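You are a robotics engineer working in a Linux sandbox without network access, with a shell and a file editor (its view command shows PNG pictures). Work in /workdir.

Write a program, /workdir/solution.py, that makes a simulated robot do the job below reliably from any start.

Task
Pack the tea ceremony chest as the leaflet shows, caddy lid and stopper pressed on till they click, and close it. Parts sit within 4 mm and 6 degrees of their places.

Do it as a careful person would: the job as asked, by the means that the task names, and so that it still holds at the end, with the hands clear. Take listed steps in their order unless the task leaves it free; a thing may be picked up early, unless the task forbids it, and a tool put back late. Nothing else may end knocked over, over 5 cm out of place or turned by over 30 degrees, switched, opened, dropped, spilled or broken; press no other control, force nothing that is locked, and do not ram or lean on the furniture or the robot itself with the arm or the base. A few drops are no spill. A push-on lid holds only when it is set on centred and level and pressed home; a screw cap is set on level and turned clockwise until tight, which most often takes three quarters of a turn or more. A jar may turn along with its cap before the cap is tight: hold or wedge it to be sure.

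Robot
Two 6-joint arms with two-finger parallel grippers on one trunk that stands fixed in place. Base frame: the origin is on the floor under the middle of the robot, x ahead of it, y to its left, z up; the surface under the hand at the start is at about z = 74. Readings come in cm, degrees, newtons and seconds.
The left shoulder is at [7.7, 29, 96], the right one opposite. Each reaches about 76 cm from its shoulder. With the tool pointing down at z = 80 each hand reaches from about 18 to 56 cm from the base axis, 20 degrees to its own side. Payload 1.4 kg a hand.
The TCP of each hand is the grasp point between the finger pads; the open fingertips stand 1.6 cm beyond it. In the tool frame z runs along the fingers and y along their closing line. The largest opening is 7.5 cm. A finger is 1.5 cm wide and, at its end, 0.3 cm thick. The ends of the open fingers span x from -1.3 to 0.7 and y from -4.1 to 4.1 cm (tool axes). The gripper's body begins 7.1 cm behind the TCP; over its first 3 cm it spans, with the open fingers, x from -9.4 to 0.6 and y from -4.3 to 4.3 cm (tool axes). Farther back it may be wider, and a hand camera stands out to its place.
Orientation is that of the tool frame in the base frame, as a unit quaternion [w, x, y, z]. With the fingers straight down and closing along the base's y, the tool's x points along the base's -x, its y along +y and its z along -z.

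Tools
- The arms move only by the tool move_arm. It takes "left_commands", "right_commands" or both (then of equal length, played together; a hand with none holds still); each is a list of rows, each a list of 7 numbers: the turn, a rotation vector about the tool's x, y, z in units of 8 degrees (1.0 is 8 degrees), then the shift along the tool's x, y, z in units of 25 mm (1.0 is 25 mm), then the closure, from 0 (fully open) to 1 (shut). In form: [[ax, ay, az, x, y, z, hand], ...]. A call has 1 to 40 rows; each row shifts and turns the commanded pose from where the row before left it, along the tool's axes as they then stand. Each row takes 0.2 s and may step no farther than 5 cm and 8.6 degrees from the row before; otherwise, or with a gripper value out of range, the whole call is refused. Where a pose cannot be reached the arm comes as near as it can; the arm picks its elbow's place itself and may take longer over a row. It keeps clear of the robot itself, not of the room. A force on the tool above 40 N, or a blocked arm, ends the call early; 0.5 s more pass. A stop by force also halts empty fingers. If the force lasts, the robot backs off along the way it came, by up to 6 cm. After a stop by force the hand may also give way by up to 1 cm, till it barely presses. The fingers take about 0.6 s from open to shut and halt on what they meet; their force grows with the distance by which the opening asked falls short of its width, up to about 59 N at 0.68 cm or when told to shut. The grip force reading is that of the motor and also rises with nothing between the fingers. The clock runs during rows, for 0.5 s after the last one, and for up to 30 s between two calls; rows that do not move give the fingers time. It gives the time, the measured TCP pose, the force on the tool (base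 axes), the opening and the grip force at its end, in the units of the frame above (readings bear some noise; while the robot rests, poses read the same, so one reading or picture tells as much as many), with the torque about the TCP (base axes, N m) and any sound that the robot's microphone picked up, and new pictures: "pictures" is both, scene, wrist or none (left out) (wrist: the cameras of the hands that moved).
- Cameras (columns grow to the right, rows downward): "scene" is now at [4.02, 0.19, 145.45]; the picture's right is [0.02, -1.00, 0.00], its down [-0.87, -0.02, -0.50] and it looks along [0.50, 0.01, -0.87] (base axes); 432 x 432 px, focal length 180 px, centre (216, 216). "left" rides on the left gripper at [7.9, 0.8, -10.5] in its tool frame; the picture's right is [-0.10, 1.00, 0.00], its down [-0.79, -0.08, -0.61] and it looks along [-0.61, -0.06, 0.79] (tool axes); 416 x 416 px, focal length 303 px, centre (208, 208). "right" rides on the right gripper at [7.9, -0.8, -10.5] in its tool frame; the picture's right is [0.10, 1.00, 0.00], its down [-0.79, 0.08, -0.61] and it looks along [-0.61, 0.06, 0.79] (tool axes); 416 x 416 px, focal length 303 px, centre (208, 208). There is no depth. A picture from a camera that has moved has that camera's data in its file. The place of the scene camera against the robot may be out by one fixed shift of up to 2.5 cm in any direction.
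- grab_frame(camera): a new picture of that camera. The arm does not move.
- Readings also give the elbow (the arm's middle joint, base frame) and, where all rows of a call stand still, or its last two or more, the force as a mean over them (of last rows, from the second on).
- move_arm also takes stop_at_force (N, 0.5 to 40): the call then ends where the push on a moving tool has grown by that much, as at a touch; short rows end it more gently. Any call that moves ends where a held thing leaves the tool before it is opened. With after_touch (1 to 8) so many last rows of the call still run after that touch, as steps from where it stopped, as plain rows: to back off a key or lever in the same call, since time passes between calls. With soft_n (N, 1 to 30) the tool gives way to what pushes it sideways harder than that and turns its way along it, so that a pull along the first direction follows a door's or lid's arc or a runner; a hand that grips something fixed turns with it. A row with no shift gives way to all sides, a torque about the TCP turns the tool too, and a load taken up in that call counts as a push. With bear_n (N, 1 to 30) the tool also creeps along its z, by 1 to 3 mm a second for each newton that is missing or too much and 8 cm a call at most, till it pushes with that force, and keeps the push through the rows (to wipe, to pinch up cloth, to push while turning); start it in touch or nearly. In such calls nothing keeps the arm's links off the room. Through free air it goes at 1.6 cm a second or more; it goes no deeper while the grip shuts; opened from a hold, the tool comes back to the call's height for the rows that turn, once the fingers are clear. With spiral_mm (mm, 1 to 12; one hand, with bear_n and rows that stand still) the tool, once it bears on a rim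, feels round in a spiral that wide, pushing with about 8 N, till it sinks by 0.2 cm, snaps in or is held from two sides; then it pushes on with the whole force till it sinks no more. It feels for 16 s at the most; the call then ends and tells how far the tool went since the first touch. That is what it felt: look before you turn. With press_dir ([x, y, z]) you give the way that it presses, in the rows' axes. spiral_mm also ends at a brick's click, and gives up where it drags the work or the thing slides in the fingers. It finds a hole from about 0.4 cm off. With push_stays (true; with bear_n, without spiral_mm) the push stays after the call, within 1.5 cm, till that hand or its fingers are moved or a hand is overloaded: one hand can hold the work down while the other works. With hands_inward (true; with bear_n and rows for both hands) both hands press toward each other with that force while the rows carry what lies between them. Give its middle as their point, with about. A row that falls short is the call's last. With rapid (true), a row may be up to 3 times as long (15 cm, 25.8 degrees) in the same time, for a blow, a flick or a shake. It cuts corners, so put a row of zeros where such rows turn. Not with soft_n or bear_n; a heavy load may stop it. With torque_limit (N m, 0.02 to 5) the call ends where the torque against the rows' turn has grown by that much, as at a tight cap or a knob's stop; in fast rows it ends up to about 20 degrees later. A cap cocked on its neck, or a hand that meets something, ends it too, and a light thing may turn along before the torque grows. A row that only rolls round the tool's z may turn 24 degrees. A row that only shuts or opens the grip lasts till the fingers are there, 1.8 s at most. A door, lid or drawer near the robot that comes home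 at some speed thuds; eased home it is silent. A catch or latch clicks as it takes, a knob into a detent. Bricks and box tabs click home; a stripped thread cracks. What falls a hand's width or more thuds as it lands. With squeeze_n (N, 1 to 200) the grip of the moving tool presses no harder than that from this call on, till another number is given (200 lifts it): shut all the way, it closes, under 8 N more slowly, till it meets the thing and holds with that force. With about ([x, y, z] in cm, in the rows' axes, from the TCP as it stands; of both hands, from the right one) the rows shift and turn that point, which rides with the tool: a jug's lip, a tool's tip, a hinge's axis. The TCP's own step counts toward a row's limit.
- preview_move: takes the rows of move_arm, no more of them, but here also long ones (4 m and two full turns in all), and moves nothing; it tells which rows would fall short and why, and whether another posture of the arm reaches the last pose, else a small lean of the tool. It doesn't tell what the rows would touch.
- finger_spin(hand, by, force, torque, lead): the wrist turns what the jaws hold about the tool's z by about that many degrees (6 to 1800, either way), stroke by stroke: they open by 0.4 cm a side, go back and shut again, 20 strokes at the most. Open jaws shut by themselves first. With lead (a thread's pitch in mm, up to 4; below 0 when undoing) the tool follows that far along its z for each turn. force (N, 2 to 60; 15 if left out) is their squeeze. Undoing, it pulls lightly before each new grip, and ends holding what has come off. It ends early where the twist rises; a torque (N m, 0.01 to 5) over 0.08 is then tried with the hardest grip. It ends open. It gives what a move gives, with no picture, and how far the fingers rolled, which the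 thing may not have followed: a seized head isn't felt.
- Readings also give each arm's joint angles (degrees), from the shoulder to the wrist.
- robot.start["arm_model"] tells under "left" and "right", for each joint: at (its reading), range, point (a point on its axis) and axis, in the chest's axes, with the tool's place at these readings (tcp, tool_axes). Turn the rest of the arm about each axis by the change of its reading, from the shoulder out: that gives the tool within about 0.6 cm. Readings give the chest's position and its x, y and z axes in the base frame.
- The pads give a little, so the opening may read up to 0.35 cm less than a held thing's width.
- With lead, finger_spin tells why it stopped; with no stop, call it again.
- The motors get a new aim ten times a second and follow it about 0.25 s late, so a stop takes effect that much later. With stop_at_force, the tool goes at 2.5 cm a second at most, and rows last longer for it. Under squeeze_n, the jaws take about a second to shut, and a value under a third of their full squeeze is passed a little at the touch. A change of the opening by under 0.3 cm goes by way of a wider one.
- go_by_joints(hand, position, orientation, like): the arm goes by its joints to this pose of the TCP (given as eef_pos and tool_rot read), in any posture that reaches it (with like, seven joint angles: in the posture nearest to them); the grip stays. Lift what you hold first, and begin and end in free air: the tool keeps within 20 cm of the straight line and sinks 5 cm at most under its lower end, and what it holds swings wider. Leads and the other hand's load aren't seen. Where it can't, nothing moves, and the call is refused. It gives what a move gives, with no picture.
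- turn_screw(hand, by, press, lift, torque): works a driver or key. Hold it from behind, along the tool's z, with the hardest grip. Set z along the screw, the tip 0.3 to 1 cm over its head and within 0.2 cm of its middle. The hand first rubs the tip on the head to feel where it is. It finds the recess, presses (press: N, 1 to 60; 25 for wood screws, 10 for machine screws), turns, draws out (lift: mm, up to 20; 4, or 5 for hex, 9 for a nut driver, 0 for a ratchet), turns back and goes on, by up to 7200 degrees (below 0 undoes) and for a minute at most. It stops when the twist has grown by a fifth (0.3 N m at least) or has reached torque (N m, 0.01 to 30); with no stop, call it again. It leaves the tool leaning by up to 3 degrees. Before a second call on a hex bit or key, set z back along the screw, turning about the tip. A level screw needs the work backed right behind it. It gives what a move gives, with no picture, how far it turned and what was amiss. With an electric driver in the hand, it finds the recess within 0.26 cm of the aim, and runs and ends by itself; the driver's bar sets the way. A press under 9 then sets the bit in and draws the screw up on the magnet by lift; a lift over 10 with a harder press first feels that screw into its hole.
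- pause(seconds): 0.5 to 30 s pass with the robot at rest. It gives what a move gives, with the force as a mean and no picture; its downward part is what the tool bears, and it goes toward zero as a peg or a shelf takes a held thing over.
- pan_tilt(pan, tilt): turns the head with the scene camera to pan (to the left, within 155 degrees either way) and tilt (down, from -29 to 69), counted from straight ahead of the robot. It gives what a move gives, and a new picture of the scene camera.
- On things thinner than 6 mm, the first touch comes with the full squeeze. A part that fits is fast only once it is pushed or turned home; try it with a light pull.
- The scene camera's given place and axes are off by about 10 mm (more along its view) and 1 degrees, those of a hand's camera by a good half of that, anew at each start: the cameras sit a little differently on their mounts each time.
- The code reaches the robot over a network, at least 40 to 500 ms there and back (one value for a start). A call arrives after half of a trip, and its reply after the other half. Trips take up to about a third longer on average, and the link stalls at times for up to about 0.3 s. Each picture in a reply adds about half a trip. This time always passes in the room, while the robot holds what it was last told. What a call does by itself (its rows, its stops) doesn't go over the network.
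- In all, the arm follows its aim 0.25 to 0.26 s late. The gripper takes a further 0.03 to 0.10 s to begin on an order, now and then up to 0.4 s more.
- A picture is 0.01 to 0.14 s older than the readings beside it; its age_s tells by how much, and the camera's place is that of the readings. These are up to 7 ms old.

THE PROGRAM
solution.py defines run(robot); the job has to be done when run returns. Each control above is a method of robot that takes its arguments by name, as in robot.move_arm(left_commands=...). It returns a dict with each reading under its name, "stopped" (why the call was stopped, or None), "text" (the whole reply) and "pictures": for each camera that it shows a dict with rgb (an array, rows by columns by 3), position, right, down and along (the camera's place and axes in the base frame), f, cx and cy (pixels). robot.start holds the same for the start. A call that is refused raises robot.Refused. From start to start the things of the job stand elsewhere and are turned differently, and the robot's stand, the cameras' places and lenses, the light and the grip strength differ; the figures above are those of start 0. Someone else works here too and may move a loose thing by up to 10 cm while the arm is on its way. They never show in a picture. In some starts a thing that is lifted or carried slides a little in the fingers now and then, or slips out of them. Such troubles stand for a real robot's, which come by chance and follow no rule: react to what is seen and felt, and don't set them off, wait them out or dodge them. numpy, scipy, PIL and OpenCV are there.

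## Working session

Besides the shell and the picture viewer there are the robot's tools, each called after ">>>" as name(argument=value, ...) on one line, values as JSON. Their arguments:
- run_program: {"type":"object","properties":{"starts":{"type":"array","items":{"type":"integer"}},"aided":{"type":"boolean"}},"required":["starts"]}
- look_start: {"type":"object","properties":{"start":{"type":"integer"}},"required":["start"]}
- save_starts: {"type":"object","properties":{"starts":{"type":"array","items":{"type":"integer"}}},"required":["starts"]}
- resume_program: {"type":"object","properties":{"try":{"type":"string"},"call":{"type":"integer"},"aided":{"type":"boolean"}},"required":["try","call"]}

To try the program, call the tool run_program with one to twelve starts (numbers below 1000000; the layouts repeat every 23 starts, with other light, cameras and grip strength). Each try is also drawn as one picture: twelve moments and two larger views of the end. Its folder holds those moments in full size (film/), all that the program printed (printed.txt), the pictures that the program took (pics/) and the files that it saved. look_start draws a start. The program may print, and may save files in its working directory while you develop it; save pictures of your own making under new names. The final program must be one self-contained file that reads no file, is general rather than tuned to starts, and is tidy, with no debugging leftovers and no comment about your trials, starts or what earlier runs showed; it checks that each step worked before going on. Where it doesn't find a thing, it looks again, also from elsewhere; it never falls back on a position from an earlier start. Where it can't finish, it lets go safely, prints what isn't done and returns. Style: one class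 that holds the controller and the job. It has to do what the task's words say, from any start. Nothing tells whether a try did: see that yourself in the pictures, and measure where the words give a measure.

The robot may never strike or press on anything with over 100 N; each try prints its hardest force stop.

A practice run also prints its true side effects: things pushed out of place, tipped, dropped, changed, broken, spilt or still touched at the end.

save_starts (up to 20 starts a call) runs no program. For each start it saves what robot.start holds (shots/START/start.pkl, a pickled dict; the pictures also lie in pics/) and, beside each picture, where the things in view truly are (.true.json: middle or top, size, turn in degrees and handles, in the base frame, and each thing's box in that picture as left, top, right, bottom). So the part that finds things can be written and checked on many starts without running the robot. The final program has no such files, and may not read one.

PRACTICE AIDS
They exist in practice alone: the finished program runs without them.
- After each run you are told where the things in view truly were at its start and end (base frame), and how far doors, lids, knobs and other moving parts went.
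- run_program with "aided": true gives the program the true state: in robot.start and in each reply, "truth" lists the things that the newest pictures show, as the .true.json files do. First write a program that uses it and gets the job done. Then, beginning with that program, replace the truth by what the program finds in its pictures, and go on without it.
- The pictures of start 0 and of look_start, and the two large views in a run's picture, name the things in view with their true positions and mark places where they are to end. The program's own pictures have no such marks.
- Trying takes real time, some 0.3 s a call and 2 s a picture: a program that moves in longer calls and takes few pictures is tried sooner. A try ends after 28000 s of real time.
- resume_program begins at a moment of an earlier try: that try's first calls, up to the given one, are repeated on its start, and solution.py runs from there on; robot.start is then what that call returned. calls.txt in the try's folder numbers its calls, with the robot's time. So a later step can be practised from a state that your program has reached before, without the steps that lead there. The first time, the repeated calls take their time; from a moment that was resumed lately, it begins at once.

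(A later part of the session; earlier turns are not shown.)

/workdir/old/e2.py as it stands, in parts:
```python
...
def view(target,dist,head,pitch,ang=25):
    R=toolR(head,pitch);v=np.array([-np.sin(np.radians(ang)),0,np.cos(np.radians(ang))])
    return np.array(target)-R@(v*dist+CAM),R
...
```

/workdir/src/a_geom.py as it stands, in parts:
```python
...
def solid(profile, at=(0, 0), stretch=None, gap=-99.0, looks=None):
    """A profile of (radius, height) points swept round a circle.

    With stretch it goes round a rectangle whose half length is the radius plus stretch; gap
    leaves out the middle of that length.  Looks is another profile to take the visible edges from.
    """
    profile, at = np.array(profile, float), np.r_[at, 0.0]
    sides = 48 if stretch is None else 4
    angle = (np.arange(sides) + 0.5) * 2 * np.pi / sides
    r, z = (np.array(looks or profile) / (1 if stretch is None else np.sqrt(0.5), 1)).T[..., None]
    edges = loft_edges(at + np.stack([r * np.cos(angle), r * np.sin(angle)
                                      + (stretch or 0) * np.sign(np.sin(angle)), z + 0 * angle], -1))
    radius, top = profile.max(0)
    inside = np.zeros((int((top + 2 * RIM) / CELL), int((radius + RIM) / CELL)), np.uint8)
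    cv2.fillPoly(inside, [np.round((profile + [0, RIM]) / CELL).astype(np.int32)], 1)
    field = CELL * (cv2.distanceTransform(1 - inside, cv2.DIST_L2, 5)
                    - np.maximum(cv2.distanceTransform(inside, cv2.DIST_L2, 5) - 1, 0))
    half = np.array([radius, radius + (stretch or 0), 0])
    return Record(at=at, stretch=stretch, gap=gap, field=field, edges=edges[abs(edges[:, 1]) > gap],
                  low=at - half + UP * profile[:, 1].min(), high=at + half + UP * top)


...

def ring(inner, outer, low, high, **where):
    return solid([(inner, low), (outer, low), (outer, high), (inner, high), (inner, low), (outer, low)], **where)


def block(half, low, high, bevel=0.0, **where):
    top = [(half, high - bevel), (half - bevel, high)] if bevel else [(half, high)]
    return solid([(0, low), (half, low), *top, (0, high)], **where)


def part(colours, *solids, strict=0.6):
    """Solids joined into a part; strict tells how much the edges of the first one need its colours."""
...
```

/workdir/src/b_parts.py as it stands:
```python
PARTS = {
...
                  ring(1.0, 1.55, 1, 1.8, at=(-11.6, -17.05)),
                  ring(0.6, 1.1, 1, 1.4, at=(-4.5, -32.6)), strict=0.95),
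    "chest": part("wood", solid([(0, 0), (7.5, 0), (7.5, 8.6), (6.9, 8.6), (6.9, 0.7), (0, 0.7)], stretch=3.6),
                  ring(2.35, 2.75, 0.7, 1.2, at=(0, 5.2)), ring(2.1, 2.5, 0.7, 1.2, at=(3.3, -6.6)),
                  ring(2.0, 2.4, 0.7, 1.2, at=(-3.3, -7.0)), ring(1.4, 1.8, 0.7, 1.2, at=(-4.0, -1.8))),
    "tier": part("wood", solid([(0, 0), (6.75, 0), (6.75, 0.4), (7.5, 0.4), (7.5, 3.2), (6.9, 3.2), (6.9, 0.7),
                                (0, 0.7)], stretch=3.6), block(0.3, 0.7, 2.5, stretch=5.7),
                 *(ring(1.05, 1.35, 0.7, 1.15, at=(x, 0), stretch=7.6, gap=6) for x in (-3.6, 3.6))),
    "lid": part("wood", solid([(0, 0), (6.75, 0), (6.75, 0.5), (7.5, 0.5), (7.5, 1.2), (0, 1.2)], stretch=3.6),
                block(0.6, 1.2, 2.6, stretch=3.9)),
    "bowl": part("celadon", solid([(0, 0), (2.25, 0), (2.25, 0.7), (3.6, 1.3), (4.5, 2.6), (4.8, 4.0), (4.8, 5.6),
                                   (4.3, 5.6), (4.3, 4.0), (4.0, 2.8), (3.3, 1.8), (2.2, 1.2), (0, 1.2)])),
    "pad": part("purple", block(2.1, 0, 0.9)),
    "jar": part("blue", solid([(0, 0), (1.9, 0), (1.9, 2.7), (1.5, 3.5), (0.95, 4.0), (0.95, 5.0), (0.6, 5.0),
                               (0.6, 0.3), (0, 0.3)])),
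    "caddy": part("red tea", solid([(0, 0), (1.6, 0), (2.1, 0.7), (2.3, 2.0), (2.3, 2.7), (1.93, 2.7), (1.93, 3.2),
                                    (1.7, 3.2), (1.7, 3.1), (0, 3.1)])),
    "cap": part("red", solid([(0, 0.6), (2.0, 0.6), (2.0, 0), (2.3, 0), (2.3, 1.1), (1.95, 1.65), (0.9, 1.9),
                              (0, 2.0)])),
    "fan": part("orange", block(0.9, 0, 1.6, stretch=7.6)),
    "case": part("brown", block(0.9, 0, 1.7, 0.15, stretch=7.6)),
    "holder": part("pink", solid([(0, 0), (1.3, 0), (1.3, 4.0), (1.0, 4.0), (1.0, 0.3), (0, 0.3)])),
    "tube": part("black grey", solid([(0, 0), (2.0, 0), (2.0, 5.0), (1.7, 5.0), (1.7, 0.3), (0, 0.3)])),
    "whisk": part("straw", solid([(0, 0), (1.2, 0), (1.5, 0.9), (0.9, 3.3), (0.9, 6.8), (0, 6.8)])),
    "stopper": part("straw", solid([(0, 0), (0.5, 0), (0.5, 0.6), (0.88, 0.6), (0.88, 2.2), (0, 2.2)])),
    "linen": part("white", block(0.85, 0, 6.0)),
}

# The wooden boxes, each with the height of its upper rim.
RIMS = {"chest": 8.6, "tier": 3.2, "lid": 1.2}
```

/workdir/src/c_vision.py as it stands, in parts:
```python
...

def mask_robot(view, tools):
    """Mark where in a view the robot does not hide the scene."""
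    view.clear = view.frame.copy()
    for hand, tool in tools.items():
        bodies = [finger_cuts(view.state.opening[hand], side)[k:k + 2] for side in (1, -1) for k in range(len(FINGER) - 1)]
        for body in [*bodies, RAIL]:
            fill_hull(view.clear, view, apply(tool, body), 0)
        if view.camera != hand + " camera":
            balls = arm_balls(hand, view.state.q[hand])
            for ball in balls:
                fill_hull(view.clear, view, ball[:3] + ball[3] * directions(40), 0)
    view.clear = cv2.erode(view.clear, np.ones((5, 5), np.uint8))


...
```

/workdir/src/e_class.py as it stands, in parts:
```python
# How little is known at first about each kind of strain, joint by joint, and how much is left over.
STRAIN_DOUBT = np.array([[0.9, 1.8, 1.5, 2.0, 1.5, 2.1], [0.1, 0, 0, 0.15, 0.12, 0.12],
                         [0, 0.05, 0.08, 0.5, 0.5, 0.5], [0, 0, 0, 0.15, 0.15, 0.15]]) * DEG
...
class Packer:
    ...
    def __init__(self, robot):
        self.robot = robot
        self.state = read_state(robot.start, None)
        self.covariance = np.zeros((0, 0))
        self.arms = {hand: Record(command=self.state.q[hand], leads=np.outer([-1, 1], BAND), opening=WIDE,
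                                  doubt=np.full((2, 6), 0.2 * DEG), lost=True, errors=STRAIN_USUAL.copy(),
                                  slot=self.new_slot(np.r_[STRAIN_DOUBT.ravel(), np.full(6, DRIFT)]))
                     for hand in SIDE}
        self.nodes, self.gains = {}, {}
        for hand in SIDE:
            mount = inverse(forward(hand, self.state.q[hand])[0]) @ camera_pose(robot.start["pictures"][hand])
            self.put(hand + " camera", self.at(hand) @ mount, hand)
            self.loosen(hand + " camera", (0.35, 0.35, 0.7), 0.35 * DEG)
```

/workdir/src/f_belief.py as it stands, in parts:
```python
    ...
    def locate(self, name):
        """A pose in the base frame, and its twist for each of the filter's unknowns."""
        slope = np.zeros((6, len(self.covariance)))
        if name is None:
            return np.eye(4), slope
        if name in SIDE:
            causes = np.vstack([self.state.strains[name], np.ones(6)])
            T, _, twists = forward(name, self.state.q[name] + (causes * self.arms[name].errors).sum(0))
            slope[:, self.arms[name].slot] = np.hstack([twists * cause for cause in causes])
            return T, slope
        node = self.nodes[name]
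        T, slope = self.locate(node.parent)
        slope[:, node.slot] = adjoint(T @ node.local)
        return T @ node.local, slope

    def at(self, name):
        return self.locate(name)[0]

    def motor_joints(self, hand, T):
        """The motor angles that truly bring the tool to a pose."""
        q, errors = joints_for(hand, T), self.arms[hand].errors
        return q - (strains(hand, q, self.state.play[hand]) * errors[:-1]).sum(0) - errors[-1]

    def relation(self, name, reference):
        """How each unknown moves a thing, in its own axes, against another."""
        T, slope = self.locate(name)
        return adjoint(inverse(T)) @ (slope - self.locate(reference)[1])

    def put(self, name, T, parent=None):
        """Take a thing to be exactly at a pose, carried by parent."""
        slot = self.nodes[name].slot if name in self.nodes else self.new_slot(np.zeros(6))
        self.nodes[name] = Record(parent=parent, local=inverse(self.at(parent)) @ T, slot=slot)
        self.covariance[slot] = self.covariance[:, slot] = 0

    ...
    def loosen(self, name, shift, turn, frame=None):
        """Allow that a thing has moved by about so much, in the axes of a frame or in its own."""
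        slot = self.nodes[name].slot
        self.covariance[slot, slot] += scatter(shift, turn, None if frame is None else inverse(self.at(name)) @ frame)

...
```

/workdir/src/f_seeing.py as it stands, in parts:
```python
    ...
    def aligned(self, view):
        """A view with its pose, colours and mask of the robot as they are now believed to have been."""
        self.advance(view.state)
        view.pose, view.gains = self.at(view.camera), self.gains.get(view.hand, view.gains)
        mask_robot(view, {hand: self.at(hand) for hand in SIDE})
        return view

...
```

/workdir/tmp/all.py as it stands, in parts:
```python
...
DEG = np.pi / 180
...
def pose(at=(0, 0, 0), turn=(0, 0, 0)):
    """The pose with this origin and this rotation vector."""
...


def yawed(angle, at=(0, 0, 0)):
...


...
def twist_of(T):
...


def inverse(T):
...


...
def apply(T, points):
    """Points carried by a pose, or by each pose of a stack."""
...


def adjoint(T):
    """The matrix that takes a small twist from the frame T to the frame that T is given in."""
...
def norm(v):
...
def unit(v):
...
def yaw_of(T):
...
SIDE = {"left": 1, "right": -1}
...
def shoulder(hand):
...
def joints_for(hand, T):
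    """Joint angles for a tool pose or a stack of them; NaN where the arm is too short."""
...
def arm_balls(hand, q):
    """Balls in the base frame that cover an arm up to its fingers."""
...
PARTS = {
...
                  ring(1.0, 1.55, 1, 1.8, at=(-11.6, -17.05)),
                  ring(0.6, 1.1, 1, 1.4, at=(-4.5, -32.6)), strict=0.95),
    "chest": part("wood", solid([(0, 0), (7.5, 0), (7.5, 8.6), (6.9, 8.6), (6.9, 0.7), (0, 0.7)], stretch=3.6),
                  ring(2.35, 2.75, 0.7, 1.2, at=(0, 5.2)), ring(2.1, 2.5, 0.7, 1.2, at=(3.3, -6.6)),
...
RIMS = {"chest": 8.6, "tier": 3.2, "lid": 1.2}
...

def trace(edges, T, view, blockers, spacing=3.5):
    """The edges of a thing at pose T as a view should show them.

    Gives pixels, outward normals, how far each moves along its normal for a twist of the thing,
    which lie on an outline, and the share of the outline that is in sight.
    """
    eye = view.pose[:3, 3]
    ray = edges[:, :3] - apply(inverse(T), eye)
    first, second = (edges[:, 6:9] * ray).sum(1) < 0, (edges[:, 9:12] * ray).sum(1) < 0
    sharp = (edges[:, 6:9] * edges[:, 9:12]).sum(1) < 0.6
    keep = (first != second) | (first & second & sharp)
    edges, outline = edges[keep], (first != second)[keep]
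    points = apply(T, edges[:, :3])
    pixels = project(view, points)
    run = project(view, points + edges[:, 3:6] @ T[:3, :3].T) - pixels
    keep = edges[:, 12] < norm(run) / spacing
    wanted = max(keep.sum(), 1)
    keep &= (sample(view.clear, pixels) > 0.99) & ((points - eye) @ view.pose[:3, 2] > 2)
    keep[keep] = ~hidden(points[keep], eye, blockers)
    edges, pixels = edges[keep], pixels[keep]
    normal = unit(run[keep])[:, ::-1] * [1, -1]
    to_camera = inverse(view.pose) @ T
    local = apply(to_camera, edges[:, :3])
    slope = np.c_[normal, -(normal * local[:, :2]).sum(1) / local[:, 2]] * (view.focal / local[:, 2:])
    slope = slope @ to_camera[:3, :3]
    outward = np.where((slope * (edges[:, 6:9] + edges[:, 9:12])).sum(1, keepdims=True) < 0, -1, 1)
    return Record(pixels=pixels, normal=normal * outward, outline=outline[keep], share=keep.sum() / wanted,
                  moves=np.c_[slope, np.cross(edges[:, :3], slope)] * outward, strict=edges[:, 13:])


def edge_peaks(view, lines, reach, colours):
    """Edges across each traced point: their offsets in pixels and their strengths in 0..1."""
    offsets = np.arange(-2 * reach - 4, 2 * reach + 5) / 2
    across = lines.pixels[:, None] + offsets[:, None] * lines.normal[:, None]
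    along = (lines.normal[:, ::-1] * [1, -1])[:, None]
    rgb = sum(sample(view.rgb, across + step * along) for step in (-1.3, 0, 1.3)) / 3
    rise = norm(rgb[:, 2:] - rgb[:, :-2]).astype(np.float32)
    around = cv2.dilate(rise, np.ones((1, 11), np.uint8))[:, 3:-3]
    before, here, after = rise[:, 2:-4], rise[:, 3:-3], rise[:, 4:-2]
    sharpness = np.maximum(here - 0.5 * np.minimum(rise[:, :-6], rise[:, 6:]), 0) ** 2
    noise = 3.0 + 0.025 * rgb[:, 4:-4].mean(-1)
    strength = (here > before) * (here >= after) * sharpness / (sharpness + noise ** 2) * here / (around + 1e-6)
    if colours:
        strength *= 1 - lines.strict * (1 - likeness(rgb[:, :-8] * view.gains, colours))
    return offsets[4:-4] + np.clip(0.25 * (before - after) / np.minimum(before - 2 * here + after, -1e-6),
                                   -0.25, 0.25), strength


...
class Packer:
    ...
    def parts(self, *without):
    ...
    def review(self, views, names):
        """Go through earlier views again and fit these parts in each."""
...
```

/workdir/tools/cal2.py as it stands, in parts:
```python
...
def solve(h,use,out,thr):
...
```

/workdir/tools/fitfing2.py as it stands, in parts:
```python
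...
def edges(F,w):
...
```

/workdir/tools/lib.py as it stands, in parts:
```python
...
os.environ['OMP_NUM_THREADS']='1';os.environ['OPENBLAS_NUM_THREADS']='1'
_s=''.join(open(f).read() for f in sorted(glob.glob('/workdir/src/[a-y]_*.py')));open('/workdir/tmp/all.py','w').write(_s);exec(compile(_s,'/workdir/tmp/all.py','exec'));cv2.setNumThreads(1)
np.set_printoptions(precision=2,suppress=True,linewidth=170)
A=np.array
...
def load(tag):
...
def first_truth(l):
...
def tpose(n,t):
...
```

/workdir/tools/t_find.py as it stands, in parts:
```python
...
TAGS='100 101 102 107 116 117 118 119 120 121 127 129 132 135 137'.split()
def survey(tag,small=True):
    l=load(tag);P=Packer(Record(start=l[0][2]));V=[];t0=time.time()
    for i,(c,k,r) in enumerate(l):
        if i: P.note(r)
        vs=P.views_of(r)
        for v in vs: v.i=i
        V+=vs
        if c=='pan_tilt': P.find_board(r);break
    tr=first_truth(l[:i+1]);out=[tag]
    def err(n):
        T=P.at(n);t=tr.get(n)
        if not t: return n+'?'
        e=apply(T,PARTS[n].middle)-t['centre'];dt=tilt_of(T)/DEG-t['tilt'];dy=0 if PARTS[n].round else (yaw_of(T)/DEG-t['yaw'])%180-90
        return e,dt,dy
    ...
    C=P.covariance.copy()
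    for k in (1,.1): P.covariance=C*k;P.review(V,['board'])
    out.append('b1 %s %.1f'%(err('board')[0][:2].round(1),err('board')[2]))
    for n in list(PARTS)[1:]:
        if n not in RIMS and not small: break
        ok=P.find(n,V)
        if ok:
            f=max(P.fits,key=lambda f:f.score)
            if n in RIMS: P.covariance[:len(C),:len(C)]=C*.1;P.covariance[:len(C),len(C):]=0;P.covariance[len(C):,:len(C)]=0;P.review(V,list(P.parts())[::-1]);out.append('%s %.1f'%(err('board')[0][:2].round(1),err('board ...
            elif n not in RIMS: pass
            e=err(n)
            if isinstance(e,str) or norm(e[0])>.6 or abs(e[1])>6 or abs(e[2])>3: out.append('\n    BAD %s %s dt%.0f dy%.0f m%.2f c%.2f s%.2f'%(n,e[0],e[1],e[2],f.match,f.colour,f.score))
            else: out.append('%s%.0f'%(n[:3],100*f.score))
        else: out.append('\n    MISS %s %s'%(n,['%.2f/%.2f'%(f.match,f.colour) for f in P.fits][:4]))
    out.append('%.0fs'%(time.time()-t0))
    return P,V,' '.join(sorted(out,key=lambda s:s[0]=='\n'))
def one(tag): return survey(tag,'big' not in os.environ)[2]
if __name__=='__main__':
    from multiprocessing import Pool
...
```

```bash
cd /workdir && python - <<'E'
s=open('src/f_belief.py').read()
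s=s.replace('''            slope[:, self.arms[name].slot] = np.hstack([twists * cause for cause in causes])
            return T, slope
''','''            base, slope = self.locate(name + " base")
            slope[:, self.arms[name].slot] = adjoint(base) @ np.hstack([twists * cause for cause in causes])
            return base @ T, slope
''').replace("q, errors = joints_for(hand, T), self","q, errors = joints_for(hand, inverse(self.at(hand + \" base\")) @ T), self")
s=s.replace('''    def relation(self''','''    def body(self, hand, q=None):
        """Balls that cover an arm at its present motor angles, or at others."""
        balls = arm_balls(hand, (self.state.q[hand] if q is None else q) + self.arms[hand].errors[0])
        return np.c_[apply(self.at(hand + " base"), balls[:, :3]), balls[:, 3]]

    def relation(self''')
open('src/f_belief.py','w').write(s)
s=open('src/e_class.py').read()
s=s.replace('''        for hand in SIDE:
            mount =''','''        for hand in SIDE:
            self.put(hand + " base", np.eye(4))
            self.loosen(hand + " base", (1.3, 0.6, 0.6), (0.5 * DEG, 0.8 * DEG, 0), pose(shoulder(hand)))
            mount =''')
open('src/e_class.py','w').write(s)
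s=open('src/c_vision.py').read()
s=s.replace("def mask_robot(view, tools):","def mask_robot(view, arms):").replace("for hand, tool in tools.items():","for hand, (tool, balls) in arms.items():").replace('''        if view.camera != hand + " camera":
            balls = arm_balls(hand, view.state.q[hand])
''','''        if view.hand != hand:
''')
open('src/c_vision.py','w').write(s)
s=open('src/f_seeing.py').read()
s=s.replace("{hand: self.at(hand) for hand in SIDE})","{hand: (self.at(hand), self.body(hand)) for hand in SIDE})")
open('src/f_seeing.py','w').write(s)
s=open('tools/t_find.py').read()
s=s.replace("T=P.at(n);t=tr.get(n)","T=P.at(n) if n=='board' else G@P.at(n);t=tr.get(n)").replace("out.append('%s %.1f'%(err('board')[0][:2].round(1),err('board')[2]))","G=gauge(P,tr)")
s=s.replace("def survey(","""def gauge(P,tr):
    N=[n for n in ('board',*RIMS) if n in P.nodes];a,b=[A([tr[n]['centre'][:2] for n in N]),A([P.at(n)[:2,3] for n in N])];za,zb=(a-a.mean(0))@[1,1j],(b-b.mean(0))@[1,1j]
    return yawed(np.angle(za@zb.conj()),[*a.mean(0),0])@pose([*-b.mean(0),0])
def survey(""")
open('tools/t_find.py','w').write(s)
E
python tools/t_find.py | sed 's/b0.*b1//'
```

```text
100  [-0.8 -0.3] -0.5 che66 tie67 lid66 bow64 pad78 jar69 fan75 hol71 tub68 whi59 sto71 lin72 26s 
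    BAD caddy [ 0.23 -0.15  0.03] dt169 dy0 m0.51 c0.67 s0.49 
    BAD cap [ 0.05  0.06 -0.17] dt-13 dy0 m0.70 c0.86 s0.64 
    BAD case [-0.03 -4.55 -0.02] dt0 dy0 m0.52 c0.54 s0.48
101  [ 1.1 -0.2] 0.3 che56 tie80 lid65 bow61 pad73 jar65 fan70 hol70 whi58 sto67 lin64 31s 
    BAD caddy [-0.06 -7.39 -1.02] dt163 dy0 m0.62 c0.92 s0.57 
    BAD cap [-0.07  7.33  0.73] dt180 dy0 m0.43 c0.33 s0.41 
    BAD case [ 0.07  0.04 -0.08] dt11 dy-0 m0.54 c0.66 s0.52 
    BAD tube [ 0.06 -0.03 -0.05] dt178 dy0 m0.62 c0.87 s0.59
102  [0.3 0.3] -0.1 che69 tie67 lid58 bow60 pad70 jar68 cad53 cap61 fan67 hol69 lin56 38s 
    BAD case [ 0.57  0.72 -0.76] dt9 dy-2 m0.64 c0.34 s0.51 
    BAD tube [-14.67  48.79  -1.22] dt101 dy0 m0.64 c1.00 s0.55 
    BAD whisk [ 3.88 22.34 -4.58] dt1 dy0 m0.82 c0.79 s0.69 
    BAD stopper [ -3.45 -22.36   1.19] dt8 dy0 m0.50 c0.97 s0.45
107  [-0.9  0.6] 0.4 che67 tie73 lid68 bow58 pad78 jar69 fan78 hol66 tub55 whi42 sto71 47s 
    BAD caddy [-14.8    0.97  -1.4 ] dt120 dy0 m0.54 c0.91 s0.51 
    BAD cap [14.92 -1.25  0.89] dt160 dy0 m0.50 c0.42 s0.48 
    BAD case [ 0.19 -0.02 -0.28] dt11 dy0 m0.55 c0.74 s0.52 
    BAD linen [ 0.07 -0.03  0.08] dt178 dy0 m0.64 c0.52 s0.59
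116  [0.2 0.3] 0.3 che62 tie71 lid65 bow54 pad71 jar64 fan67 hol58 whi48 sto69 lin66 45s 
    BAD caddy [-11.53   0.86  -1.16] dt165 dy0 m0.57 c0.97 s0.51 
    BAD cap [11.6  -0.79  0.91] dt157 dy0 m0.42 c0.49 s0.40 
    BAD case [ 0.03 -4.33  0.05] dt18 dy-0 m0.51 c0.53 s0.48 
    BAD tube [ 0.14 -0.04 -0.14] dt178 dy0 m0.64 c0.87 s0.60
117  [0.1 0.8] 0.3 che46 tie58 lid66 bow63 pad70 jar71 cas58 hol68 whi52 sto72 lin63 33s 
    BAD caddy [-2.36 -7.97 -2.05] dt163 dy0 m0.47 c0.80 s0.45 
    BAD cap [2.44 7.98 1.7 ] dt179 dy0 m0.44 c0.37 s0.42 
    BAD fan [-0.41 -6.04 -0.7 ] dt-80 dy1 m0.42 c0.46 s0.40 
    BAD tube [ 0.12  0.03 -0.08] dt179 dy0 m0.66 c0.93 s0.62
118  [ 0.1 -0.6] -0.4 che67 tie64 lid64 bow62 pad75 jar70 fan72 cas56 hol65 tub57 whi62 sto68 36s 
    BAD caddy [-11.18 -26.12  -1.99] dt163 dy0 m0.51 c0.89 s0.48 
    BAD cap [11.34 25.99  1.7 ] dt176 dy0 m0.38 c0.31 s0.36 
    BAD linen [ 0.05 -0.06 -0.11] dt180 dy0 m0.68 c0.66 s0.60
119  [0.7 0.3] 0.1 che64 tie71 lid68 bow42 pad65 jar65 fan76 hol68 tub38 whi50 sto65 54s 
    BAD caddy [ 21.29 -24.89  -1.99] dt164 dy0 m0.43 c0.75 s0.40 
    MISS cap ['0.19/0.15', '0.33/0.32', '0.00/0.00', '0.31/0.00'] 
    BAD case [ 0.22 -4.49 -0.3 ] dt1 dy-0 m0.44 c0.58 s0.40 
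    BAD linen [-0.02 -0.08  0.08] dt178 dy0 m0.62 c0.49 s0.58
120  [ 0.6 -0.4] -0.2 che72 tie70 lid64 bow61 pad77 jar61 fan69 hol48 sto55 60s 
    BAD caddy [-30.01   6.27  -1.32] dt115 dy0 m0.46 c0.84 s0.44 
    MISS cap ['0.18/0.20', '0.34/0.37', '0.00/0.00', '0.01/0.00'] 
    BAD case [-0.03 -2.33 -0.06] dt0 dy1 m0.60 c0.61 s0.55 
    BAD tube [ 0.   -0.09 -0.1 ] dt133 dy0 m0.56 c0.87 s0.52 
    BAD whisk [ 0.37 -0.11 -1.86] dt8 dy0 m0.47 c0.78 s0.42 
    BAD linen [ 0.05 -0.04  0.  ] dt179 dy0 m0.65 c0.52 s0.60
121  [-0.6  0.1] 0.2 che68 tie71 lid63 bow45 pad71 jar65 fan67 whi56 sto68 59s 
    BAD caddy [12.97 -9.03 -1.1 ] dt164 dy0 m0.61 c0.89 s0.55 
    BAD cap [-13.04   9.03   0.76] dt177 dy0 m0.44 c0.42 s0.43 
    BAD case [0.45 4.51 0.05] dt22 dy0 m0.37 c0.53 s0.35 
    BAD holder [-0.03  0.03  0.04] dt179 dy0 m0.55 c0.82 s0.51 
    BAD tube [ 0.05 -0.   -0.13] dt179 dy0 m0.63 c0.76 s0.57 
    BAD linen [ 0.05 -0.06  0.03] dt178 dy0 m0.57 c0.38 s0.52
127  [-0.5 -0. ] -0.4 che73 tie76 lid66 bow58 pad68 jar65 fan79 hol63 tub63 lin64 63s 
    BAD caddy [  4.13 -12.34  -1.02] dt161 dy0 m0.63 c0.92 s0.59 
    BAD cap [-4.28 12.34  0.68] dt179 dy0 m0.39 c0.37 s0.38 
    BAD case [-0.59 -4.19 -0.46] dt8 dy0 m0.51 c0.51 s0.47 
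    BAD whisk [-4.57  5.37 -2.46] dt-92 dy0 m0.61 c0.40 s0.47 
    BAD stopper [ 4.67 -4.51  0.43] dt105 dy0 m0.68 c0.87 s0.51
129  [0.6 0.5] 0.3 che71 tie72 lid66 bow56 jar72 cad42 cap62 fan68 hol67 tub68 lin62 59s 
    BAD pad [-0.03 -0.06 -0.03] dt132 dy0 m0.77 c1.00 s0.71 
    BAD case [-0.08 -4.51 -0.29] dt1 dy-0 m0.51 c0.56 s0.48 
    BAD whisk [33.45 -4.54 -4.32] dt10 dy0 m0.68 c0.77 s0.52 
    BAD stopper [-32.46   4.33  -0.47] dt7 dy0 m0.55 c0.81 s0.49
132  [-0.9 -0. ] 0.1 che70 tie67 lid64 bow58 pad67 jar67 fan68 cas55 hol64 tub45 whi54 sto67 lin59 66s 
    BAD caddy [ -6.07 -27.52  -2.24] dt113 dy0 m0.53 c0.88 s0.49 
    MISS cap ['0.15/0.16', '0.34/0.32', '0.07/0.00', '0.07/0.00']
135  [0.4 0.5] 0.5 che67 tie60 lid49 bow57 pad74 jar66 cad52 cap61 fan70 hol53 whi56 sto68 55s 
    BAD case [-0.8  -4.91 -0.44] dt18 dy0 m0.63 c0.34 s0.58 
    BAD tube [ 0.11 -0.02  0.06] dt179 dy0 m0.60 c0.72 s0.56 
    BAD linen [ 0.02 -0.03  0.53] dt-16 dy0 m0.50 c0.85 s0.46
137  [-0.1 -0.2] -0.2 che75 tie75 lid65 bow63 pad75 jar60 fan78 hol65 tub63 49s 
    BAD caddy [16.23  0.19 -1.2 ] dt32 dy0 m0.50 c0.75 s0.48 
    BAD cap [-16.57  -0.21   0.97] dt155 dy0 m0.48 c0.29 s0.44 
    BAD case [ 0.06 -4.97 -0.12] dt10 dy0 m0.53 c0.56 s0.49 
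    BAD whisk [-1.85 18.46 -3.59] dt0 dy0 m0.86 c0.82 s0.73 
    BAD stopper [  2.22 -18.21  -0.68] dt159 dy0 m0.51 c0.80 s0.46 
    BAD linen [0.08 0.01 0.04] dt178 dy0 m0.67 c0.30 s0.57
```

```bash
cd /workdir && cat > tools/cache.py <<'E'
from t_find import *
def one(tag):
    P,V,_=survey(tag,False);l=load(tag);tr=first_truth(l[:18] if int(tag)>110 else l);G=inverse(gauge(P,tr))
    for n,t in tr.items():
        if t['tilt']==0 and n!='board':
            T=G@tpose(n,t)
            if n in RIMS: T=yawed(yaw_of(P.at(n)),[*P.at(n)[:2,3],T[2,3]])
            P.put(n,T,'board');P.loosen(n,(.15,.15,0),(0,0,.5*DEG))
    for k in range(2): P.review(V,list(P.parts()))
    out=[dict(rgb=v.rgb.astype(np.float16),clear=v.clear>.5,pose=v.pose,focal=v.focal,centre=v.centre,camera=v.camera,i=v.i,gains=v.gains) for v in V]
    pickle.dump((P.parts(),out),open(f'/workdir/tmp/c{tag}.pkl','wb'))
    return tag,[np.vstack([P.arms[h].errors[:4]/DEG,twist_of(pose(-shoulder(h))@P.at(h+' base')@pose(shoulder(h)))*[1,1,1,57,57,57]]) for h in SIDE]
def cached(tag):
    W,out=pickle.load(open(f'/workdir/tmp/c{tag}.pkl','rb'))
    return W,[Record(**{**d,'rgb':d['rgb'].astype(np.float32),'clear':d['clear'].astype(np.float32)}) for d in out]
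if __name__=='__main__':
    from multiprocessing import Pool
    R=Pool(2).map(one,TAGS);E=A([e for t,ee in R for e in ee]);print(np.c_[E.mean(0),E.std(0)])
E
python tools/cache.py; cat > tools/edgestat.py <<'E'
from cache import *
import inspect
src=_s if '_s' in dir() else open('/workdir/tmp/all.py').read()
t=src[src.index('def trace('):src.index('def edge_peaks')].replace('strict=edges[:, 13:]','strict=edges[:, 13:],edges=edges');exec(t)
names=sys.argv[1].split(',') if len(sys.argv)>1 else list(PARTS);S={}
for tag in TAGS[2:]:
    W,V=cached(tag)
    for n in names:
        if n not in W: continue
        for v in V:
            for si,b in enumerate(PARTS[n].solids):
                L=trace(b.edges,W[n],v,W)
                if len(L.pixels)<4: continue
                off,st=edge_peaks(v,L,3,PARTS[n].colours);k=np.arange(len(off)),(st*np.exp(-.5*(off/1.5)**2)).argmax(1);off,st=off[k],st[k]
                p=L.edges[:,:3]-b.at
                if b.stretch is None: r=norm(p[:,:2])/.9979;d=unit(p*[1,1,0]);kind=0*r
                else:
                    end=abs(p[:,1])-b.stretch>abs(p[:,0]);r=np.maximum(abs(p[:,1])-b.stretch,abs(p[:,0]));d=np.sign(p)*np.c_[~end,end,0*r];kind=end*1.
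                along=abs(L.edges[:,5])>1e-6
                for i in range(len(r)):
                    key=(n,si,('|',round(p[i,2]/1.5)*1.5) if along[i] else ('E' if kind[i] else 'o',round(r[i],2),round(p[i,2],2),'out' if L.outline[i] else 'in'))
                    S.setdefault(key,[]).append((off[i],st[i],L.moves[i,:3]@d[i],L.moves[i,2]))
last=None
for key in sorted(S,key=lambda k:(k[0],k[1],k[2][0],k[2][-2] if k[2][0]!='|' else k[2][1])):
    a=A(S[key])
    if len(a)<250: continue
    w=a[:,1]**2;x=np.zeros(2)
    for it in range(6): ww=w/(1+((a[:,0]-a[:,2:]@x)/.7)**2);x=np.linalg.solve(a[:,2:].T*ww@a[:,2:]+np.eye(2)*ww.sum()*1.,a[:,2:].T*ww@a[:,0])
    f=(np.minimum(1,1.3*a[:,1])*np.exp(-.5*((a[:,0]-a[:,2:]@x)/.8)**2)).mean()
    if key[:2]!=last: print('\n'+key[0],key[1],end=': ');last=key[:2]
    print(' '.join(map(str,key[2])),'f%.0f[%+.0f,%+.0f]'%(100*f,*(100*x)),end='; ')
E
python tools/edgestat.py
```

```text
[[-0.12  0.3   0.04 -0.13 -0.36 -0.01  0.31  0.32  0.35  1.86  1.31  2.34]
 [-0.15 -0.13 -0.13 -0.08 -0.07 -0.04  0.02  0.    0.    0.03  0.02  0.03]
 [-0.02 -0.03 -0.02  0.02 -0.02 -0.02  0.    0.01  0.01  0.1   0.04  0.  ]
 [-0.13 -0.13 -0.13 -0.09 -0.13 -0.13  0.    0.    0.    0.04  0.03  0.  ]
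 [-0.01  0.05  0.08  0.   -0.89 -0.    0.79  0.23  0.15  0.14  0.26  0.  ]]

board 0: E 17.0 1.0 out f73[+0,-1]; o 17.0 1.0 out f66[-0,-1]; 
board 1: o 1.55 1.0 out f47[-22,+8]; o 1.0 1.0 out f50[+10,-6]; o 1.55 1.8 out f79[-14,+0]; o 1.55 1.8 in f76[-20,-5]; o 1.0 1.8 out f82[-3,+2]; o 1.0 1.8 in f83[+1,-10]; | 1.5 f54[-13,-0]; 
board 2: o 1.1 1.0 out f44[-17,+19]; o 0.6 1.0 out f66[+6,+28]; o 1.1 1.4 out f84[-9,+8]; o 1.1 1.4 in f89[-11,+3]; o 0.6 1.4 in f85[+2,-1]; o 0.6 1.4 out f82[+1,+8]; 
bowl 0: o 2.25 0.0 out f39[-1,+18]; o 3.6 1.3 out f64[-2,+9]; o 4.51 2.6 out f67[-6,+2]; o 4.5 2.6 out f68[-6,+3]; o 4.8 4.0 out f55[-11,-11]; o 4.8 5.6 in f83[-0,-11]; o 4.81 5.6 in f82[-1,-11]; o 4.81 5.6 out f79[-1,-3]; o 4.3 5.6 out f50[+8,-5]; o 4.8 5.6 out f78[-0,-3]; o 4.3 5.6 in f37[+6,+21]; o 4.31 5.6 in f36[+7,+20]; o 4.31 5.6 out f48[+7,-5]; | 3.0 f56[-2,-2]; | 4.5 f60[-4,-2]; | 6.0 f58[-0,+0]; 
caddy 0: o 1.6 0.0 out f45[-5,+5]; o 2.1 0.7 out f30[-16,-4]; o 2.3 2.7 out f59[+0,-1]; o 2.3 2.7 in f77[-0,-2]; o 1.93 2.7 in f36[-5,-32]; o 1.7 3.1 in f59[-4,-2]; o 1.7 3.1 out f57[-5,-3]; o 1.93 3.2 out f29[+15,-33]; o 1.93 3.2 in f61[-22,-3]; o 1.7 3.2 in f55[-4,-10]; o 1.7 3.2 out f57[-4,-10]; | 1.5 f64[-8,+6]; | 3.0 f44[-5,+0]; 
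cap 0: o 2.3 0.0 out f57[-1,+2]; o 2.3 1.1 out f81[-7,+5]; o 1.95 1.65 out f81[+4,-1]; 
case 0: E 0.9 0.0 out f43[-6,+22]; o 0.9 0.0 out f48[-8,+23]; o 0.9 1.55 out f68[-3,-3]; | 0.0 f37[-17,-0]; | 1.5 f44[-12,-10]; 
chest 0: E 7.5 0.0 out f81[+0,+6]; E 6.9 0.7 in f87[+0,-0]; E 7.5 8.6 out f70[+0,+6]; E 6.9 8.6 in f82[+7,+1]; E 7.5 8.6 in f90[-0,+1]; E 6.9 8.6 out f78[+7,+4]; o 7.5 0.0 out f82[-1,+3]; o 6.9 0.7 in f96[+0,-1]; o 7.5 8.6 in f93[+0,+0]; o 7.5 8.6 out f61[+2,+4]; o 6.9 8.6 out f73[+7,+1]; o 6.9 8.6 in f95[+9,-1]; | 0.0 f75[-1,+0]; | 1.5 f82[-0,-0]; | 3.0 f84[+0,+0]; | 4.5 f82[+0,-0]; | 6.0 f84[+0,+0]; | 7.5 f80[+0,+0]; | 9.0 f64[-1,-0]; 
chest 1: o 2.35 0.7 out f96[-1,+1]; o 2.75 0.7 out f95[-0,+7]; o 2.75 1.2 out f94[+0,+6]; o 2.35 1.2 in f42[-14,+15]; o 2.75 1.2 in f57[+4,-19]; o 2.35 1.2 out f93[-1,-2]; 
chest 2: o 2.5 0.7 out f96[-2,+4]; o 2.1 0.7 out f96[-1,+1]; o 2.5 1.2 out f85[-0,+8]; o 2.5 1.2 in f41[+7,-4]; o 2.1 1.2 in f38[-16,+6]; o 2.1 1.2 out f90[-2,-3]; | 1.5 f87[-3,-0]; 
chest 3: o 2.4 0.7 out f92[-2,+3]; o 2.0 0.7 out f93[-0,+0]; o 2.4 1.2 out f90[+1,+6]; o 2.4 1.2 in f44[+8,+12]; o 2.0 1.2 in f41[-15,+9]; o 2.0 1.2 out f92[-4,-6]; 
chest 4: o 1.8 0.7 out f95[-1,+4]; o 1.4 0.7 out f94[-2,+2]; o 1.8 1.2 out f92[-1,+8]; o 1.8 1.2 in f58[+1,-24]; o 1.4 1.2 in f44[-15,+13]; 
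fan 0: E 0.9 0.0 out f50[-3,+7]; E 0.9 1.6 in f83[-1,-4]; o 0.9 0.0 out f70[-7,-2]; o 0.9 1.6 in f82[+0,-4]; o 0.9 1.6 out f85[-0,+2]; | 1.5 f64[-11,-0]; 
holder 0: o 1.3 0.0 out f68[-3,+9]; o 1.3 4.0 out f68[+1,-1]; o 1.3 4.0 in f75[+0,-2]; o 1.0 4.0 in f76[-2,-4]; o 1.0 4.0 out f78[-2,+4]; | 1.5 f66[-3,+0]; | 3.0 f65[-4,+0]; 
jar 0: o 1.9 0.0 out f86[-3,+10]; o 1.9 2.7 out f77[-5,+2]; o 0.95 5.0 out f65[+8,-8]; o 0.95 5.0 in f76[+4,-3]; o 0.6 5.0 in f77[+6,+1]; o 0.6 5.0 out f82[+7,+6]; | 1.5 f91[-3,-0]; | 3.0 f82[-2,+3]; | 4.5 f75[+2,+1]; 
lid 0: E 6.75 0.0 out f55[+19,-26]; E 7.5 0.5 out f26[-12,-28]; E 7.5 1.2 out f95[-1,+2]; E 7.5 1.2 in f94[+1,-2]; o 7.5 0.5 out f76[-6,+35]; o 7.5 1.2 in f95[-0,-4]; o 7.5 1.2 out f95[+0,-1]; | 1.5 f62[-8,+0]; 
lid 1: E 0.6 1.2 out f92[-6,+13]; E 0.6 2.6 in f95[-4,-7]; E 0.6 2.6 out f42[-10,-2]; o 0.6 1.2 out f77[+3,-9]; o 0.6 2.6 in f95[+14,-10]; o 0.6 2.6 out f63[+15,-11]; | 1.5 f63[+5,+0]; | 3.0 f56[+6,+0]; 
linen 0: o 0.85 0.0 out f54[-2,+16]; o 0.85 6.0 out f91[+1,+2]; o 0.85 6.0 in f87[+2,-6]; | 1.5 f61[+2,+0]; | 3.0 f60[+2,+0]; | 4.5 f61[+1,-0]; 
pad 0: o 2.1 0.0 out f85[-2,+13]; o 2.1 0.9 out f93[-1,-2]; o 2.1 0.9 in f86[-1,-5]; 
stopper 0: o 0.88 0.6 out f69[-3,+9]; o 0.88 2.2 out f87[+1,+2]; o 0.88 2.2 in f90[+1,-1]; | 1.5 f74[+0,+0]; 
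tier 0: E 7.5 0.4 out f73[-2,+8]; E 6.9 0.7 in f85[-10,-4]; E 7.5 3.2 out f78[+2,+2]; E 6.9 3.2 in f89[-2,-1]; E 7.5 3.2 in f94[+2,-0]; E 6.9 3.2 out f86[-1,+1]; o 7.5 0.4 out f61[-6,+12]; o 6.9 0.7 in f95[-8,-5]; o 7.5 3.2 in f94[+2,-1]; o 6.9 3.2 out f74[+0,+4]; o 7.5 3.2 out f73[+2,+2]; o 6.9 3.2 in f95[+1,-3]; | 1.5 f71[-0,-0]; | 3.0 f61[-1,+0]; 
tier 1: o 0.3 0.7 out f96[-1,+1]; o 0.3 2.5 in f97[-1,-2]; o 0.3 2.5 out f42[-0,-6]; | 1.5 f76[-7,-0]; 
tier 2: E 1.35 0.7 out f92[+0,-3]; E 1.05 0.7 out f96[+1,+3]; E 1.35 1.15 in f66[+6,-9]; E 1.05 1.15 out f83[+0,-3]; E 1.35 1.15 out f89[+2,-3]; E 1.05 1.15 in f58[-11,+20]; o 1.35 0.7 out f91[-0,-1]; o 1.05 0.7 out f96[-0,+2]; o 1.35 1.15 in f46[+10,-0]; o 1.35 1.15 out f95[+0,-3]; o 1.05 1.15 out f83[+1,-2]; o 1.05 1.15 in f58[-5,+26]; | 1.5 f68[-4,+0]; 
tier 3: E 1.05 0.7 out f93[+1,+3]; E 1.35 0.7 out f93[+1,-5]; E 1.35 1.15 out f89[+2,-3]; E 1.05 1.15 in f55[-8,+16]; E 1.35 1.15 in f67[+5,-11]; E 1.05 1.15 out f78[+1,-2]; o 1.35 0.7 out f97[-0,+2]; o 1.05 0.7 out f96[+1,+2]; o 1.35 1.15 in f57[+12,+30]; o 1.35 1.15 out f93[+3,-4]; o 1.05 1.15 out f90[-2,-4]; o 1.05 1.15 in f62[-6,+25]; | 1.5 f73[-4,-0]; 
tube 0: o 2.0 0.0 out f82[-3,+8]; o 2.0 5.0 out f62[-0,-15]; o 2.0 5.0 in f47[+1,+18]; o 1.7 5.0 in f56[-2,-2]; o 1.7 5.0 out f64[-1,+1]; | 1.5 f61[-7,-0]; | 3.0 f61[-6,-0]; | 4.5 f69[-4,-0]; 
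whisk 0: o 1.2 0.0 out f38[+6,+9]; o 1.5 0.9 out f75[-1,-5]; o 0.9 6.8 in f60[-2,-2]; o 0.9 6.8 out f48[-1,+1]; | 1.5 f71[+5,+2]; | 3.0 f77[+8,+7]; | 4.5 f75[-0,+0]; | 6.0 f68[-1,+0]; 
```

```bash
cd /workdir && python - <<'E'
s=open('src/a_geom.py').read()
s=s.replace('''def ring(inner, outer, low, high, **where):
    return solid([(inner, low), (outer, low), (outer, high), (inner, high), (inner, low), (outer, low)], **where)''','''def ring(inner, outer, low, high, **where):
    return solid([(inner, low), (outer, low), (outer, high - 0.01), (outer - 0.01, high), (inner + 0.01, high),
                  (inner, high - 0.01), (inner, low), (outer, low)], **where)''')
s=s.replace('''def block(half, low, high, bevel=0.0, **where):
    top = [(half, high - bevel), (half - bevel, high)] if bevel else [(half, high)]
    return solid([(0, low), (half, low), *top, (0, high)], **where)''','''def block(half, low, high, **where):
    return solid([(0, low), (half, low), (half, high), (0, high)], **where)''').replace("z + 0 * angle], -1))","z.clip(0.07) + 0 * angle], -1))")
open('src/a_geom.py','w').write(s)
open('src/b_parts.py','w').write('''PARTS = {
    "board": part("green", block(17, 0, 1, stretch=20, looks=[(0, 0.99), (17, 1), (0, 1.01)]),
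                  ring(1.0, 1.38, 1, 1.78, at=(-11.6, -17.05)), ring(0.62, 1.0, 1, 1.48, at=(-4.5, -32.6)), strict=0.95),
    "chest": part("wood", solid([(0, 0), (7.5, 0), (7.5, 8.6), (7.0, 8.6), (7.0, 0.62), (0, 0.62)], stretch=3.6),
                  ring(2.34, 2.74, 0.7, 1.22, at=(0, 5.2)), ring(2.09, 2.49, 0.7, 1.22, at=(3.3, -6.6)),
                  ring(1.99, 2.39, 0.7, 1.22, at=(-3.3, -7.0)), ring(1.39, 1.79, 0.7, 1.22, at=(-4.0, -1.8))),
    "tier": part("wood", solid([(0, 0), (6.85, 0), (6.85, 0.55), (7.5, 0.55), (7.5, 3.2), (6.9, 3.2), (6.9, 0.62),
                                (0, 0.62)], stretch=3.6), block(0.3, 0.7, 2.48, stretch=5.7),
                 *(ring(1.05, 1.35, 0.7, 1.12, at=(x, 0), stretch=7.6, gap=6) for x in (-3.6, 3.6))),
    "lid": part("wood", solid([(0, 0), (6.85, 0), (6.85, 0.7), (7.5, 0.7), (7.5, 1.2), (0, 1.2)], stretch=3.6),
                block(0.75, 1.2, 2.55, stretch=3.7)),
    "bowl": part("celadon", solid([(0, 0), (2.25, 0), (2.25, 0.7), (3.55, 1.35), (4.44, 2.6), (4.72, 4.0), (4.8, 5.55),
                                   (4.38, 5.55), (4.3, 4.0), (4.0, 2.8), (3.3, 1.8), (2.2, 1.2), (0, 1.2)])),
    "pad": part("purple", block(2.1, 0, 0.88)),
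    "jar": part("blue", solid([(0, 0), (1.88, 0), (1.87, 2.7), (1.5, 3.5), (1.0, 4.0), (1.0, 5.0), (0.67, 5.0),
                               (0.67, 0.3), (0, 0.3)])),
    "caddy": part("red tea", solid([(0, 0), (1.55, 0), (1.95, 0.7), (2.24, 2.0), (2.3, 2.7), (1.9, 2.7), (1.9, 3.15),
                                    (0, 3.15)], looks=[(0, 0), (1.55, 0), (1.95, 0.7), (2.24, 2.0), (2.3, 2.69),
                                                       (1.95, 2.7), (1.66, 3.05), (1.66, 3.1), (0, 3.1)])),
    "cap": part("red", solid([(0, 0.6), (2.0, 0.6), (2.0, 0), (2.3, 0), (2.27, 1.0), (2.1, 1.58), (0.9, 1.92),
                              (0, 2.0)])),
    "fan": part("orange", block(0.9, 0, 1.6, stretch=7.6)),
    "holder": part("pink", solid([(0, 0), (1.28, 0), (1.3, 4.0), (0.99, 4.0), (0.99, 0.3), (0, 0.3)])),
    "case": part("brown", block(0.86, 0, 1.6, stretch=7.6)),
    "tube": part("black grey", solid([(0, 0), (1.97, 0), (1.98, 5.0), (1.69, 5.0), (1.69, 0.3), (0, 0.3)])),
    "whisk": part("straw", solid([(0, 0), (1.25, 0), (1.5, 0.85), (1.35, 1.9), (0.9, 3.5), (0.89, 6.8), (0, 6.8)])),
    "stopper": part("straw", solid([(0, 0), (0.55, 0), (0.55, 0.68), (0.88, 0.68), (0.89, 2.2), (0, 2.2)])),
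    "linen": part("white", block(0.86, 0, 6.0), strict=0.3),
}

# The wooden boxes, each with the height of its upper rim.
RIMS = {"chest": 8.6, "tier": 3.2, "lid": 1.2}


''')
s=open('src/e_class.py').read()
s=s.replace("[[0.9, 1.8, 1.5, 2.0, 1.5, 2.1]","[[0.6, 0.7, 0.7, 2.0, 1.7, 2.4]").replace('''self.put(hand + " base", np.eye(4))''','''self.put(hand + " base", pose(shoulder(hand), (0, -0.7 * DEG, 0)) @ pose(-shoulder(hand)))''').replace("(1.3, 0.6, 0.6), (0.5 * DEG, 0.8 * DEG, 0)","(1.2, 0.5, 0.4), (0.3 * DEG, 0.5 * DEG, 0)")
open('src/e_class.py','w').write(s)
E
sed -i 's/round(r\[i\],2),round(p\[i,2\],2)/round(r[i]+.004,1),round(p[i,2],1)/' tools/edgestat.py; python tools/cache.py >/dev/null; python tools/edgestat.py caddy,cap,case,lid,bowl,whisk; python tools/closeups.py case,fan,lid,tube,whisk,linen
```

```text
bowl 0: o 2.3 0.1 out f39[+3,+15]; o 3.6 1.4 out f65[+4,+4]; o 4.4 2.6 out f70[+1,+1]; o 4.7 4.0 out f53[-5,-12]; o 4.8 5.6 in f87[+0,-8]; o 4.8 5.6 out f80[-0,-1]; o 4.4 5.6 out f51[-1,-7]; o 4.4 5.6 in f40[+2,+23]; | 3.0 f57[+5,-3]; | 4.5 f65[-3,-4]; | 6.0 f63[-0,+0]; 
caddy 0: o 1.6 0.1 out f45[-1,-2]; o 2.0 0.7 out f35[-3,-3]; o 2.3 2.7 out f60[+0,-2]; o 2.3 2.7 in f84[-1,-2]; | 1.5 f62[-3,+0]; 
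cap 0: o 2.3 0.1 out f58[-1,-1]; o 2.1 1.6 out f85[-5,+2]; o 2.1 1.6 in f70[-6,+13]; 
case 0: E 0.9 0.1 out f54[-6,+14]; E 0.9 1.6 out f71[-3,-4]; E 0.9 1.6 in f52[-3,+2]; o 0.9 0.1 out f54[-1,+10]; o 0.9 1.6 out f66[-2,-13]; o 0.9 1.6 in f58[-7,+3]; | 0.0 f38[-9,+0]; | 1.5 f56[-8,-0]; 
lid 0: E 6.9 0.1 out f28[-10,-37]; E 7.5 0.7 out f76[-1,+38]; E 7.5 1.2 out f95[-1,+1]; E 7.5 1.2 in f94[+2,-3]; o 7.5 0.7 out f92[-4,+24]; o 7.5 1.2 in f95[-0,-7]; o 7.5 1.2 out f96[-1,-0]; 
lid 1: E 0.8 1.2 out f91[-1,+10]; E 0.8 2.6 in f95[+1,-4]; E 0.8 2.6 out f40[-4,+1]; o 0.8 1.2 out f84[-6,-3]; o 0.8 2.6 in f97[+1,-4]; o 0.8 2.6 out f67[-2,-4]; | 1.5 f72[-1,-0]; 
whisk 0: o 1.3 0.1 out f39[+4,+7]; o 1.5 0.8 out f75[-2,-5]; o 0.9 6.8 out f49[-1,+2]; o 0.9 6.8 in f62[-1,-2]; | 1.5 f78[-1,+2]; | 3.0 f81[+4,-0]; | 4.5 f74[-0,-0]; | 6.0 f68[-1,-0]; 
```

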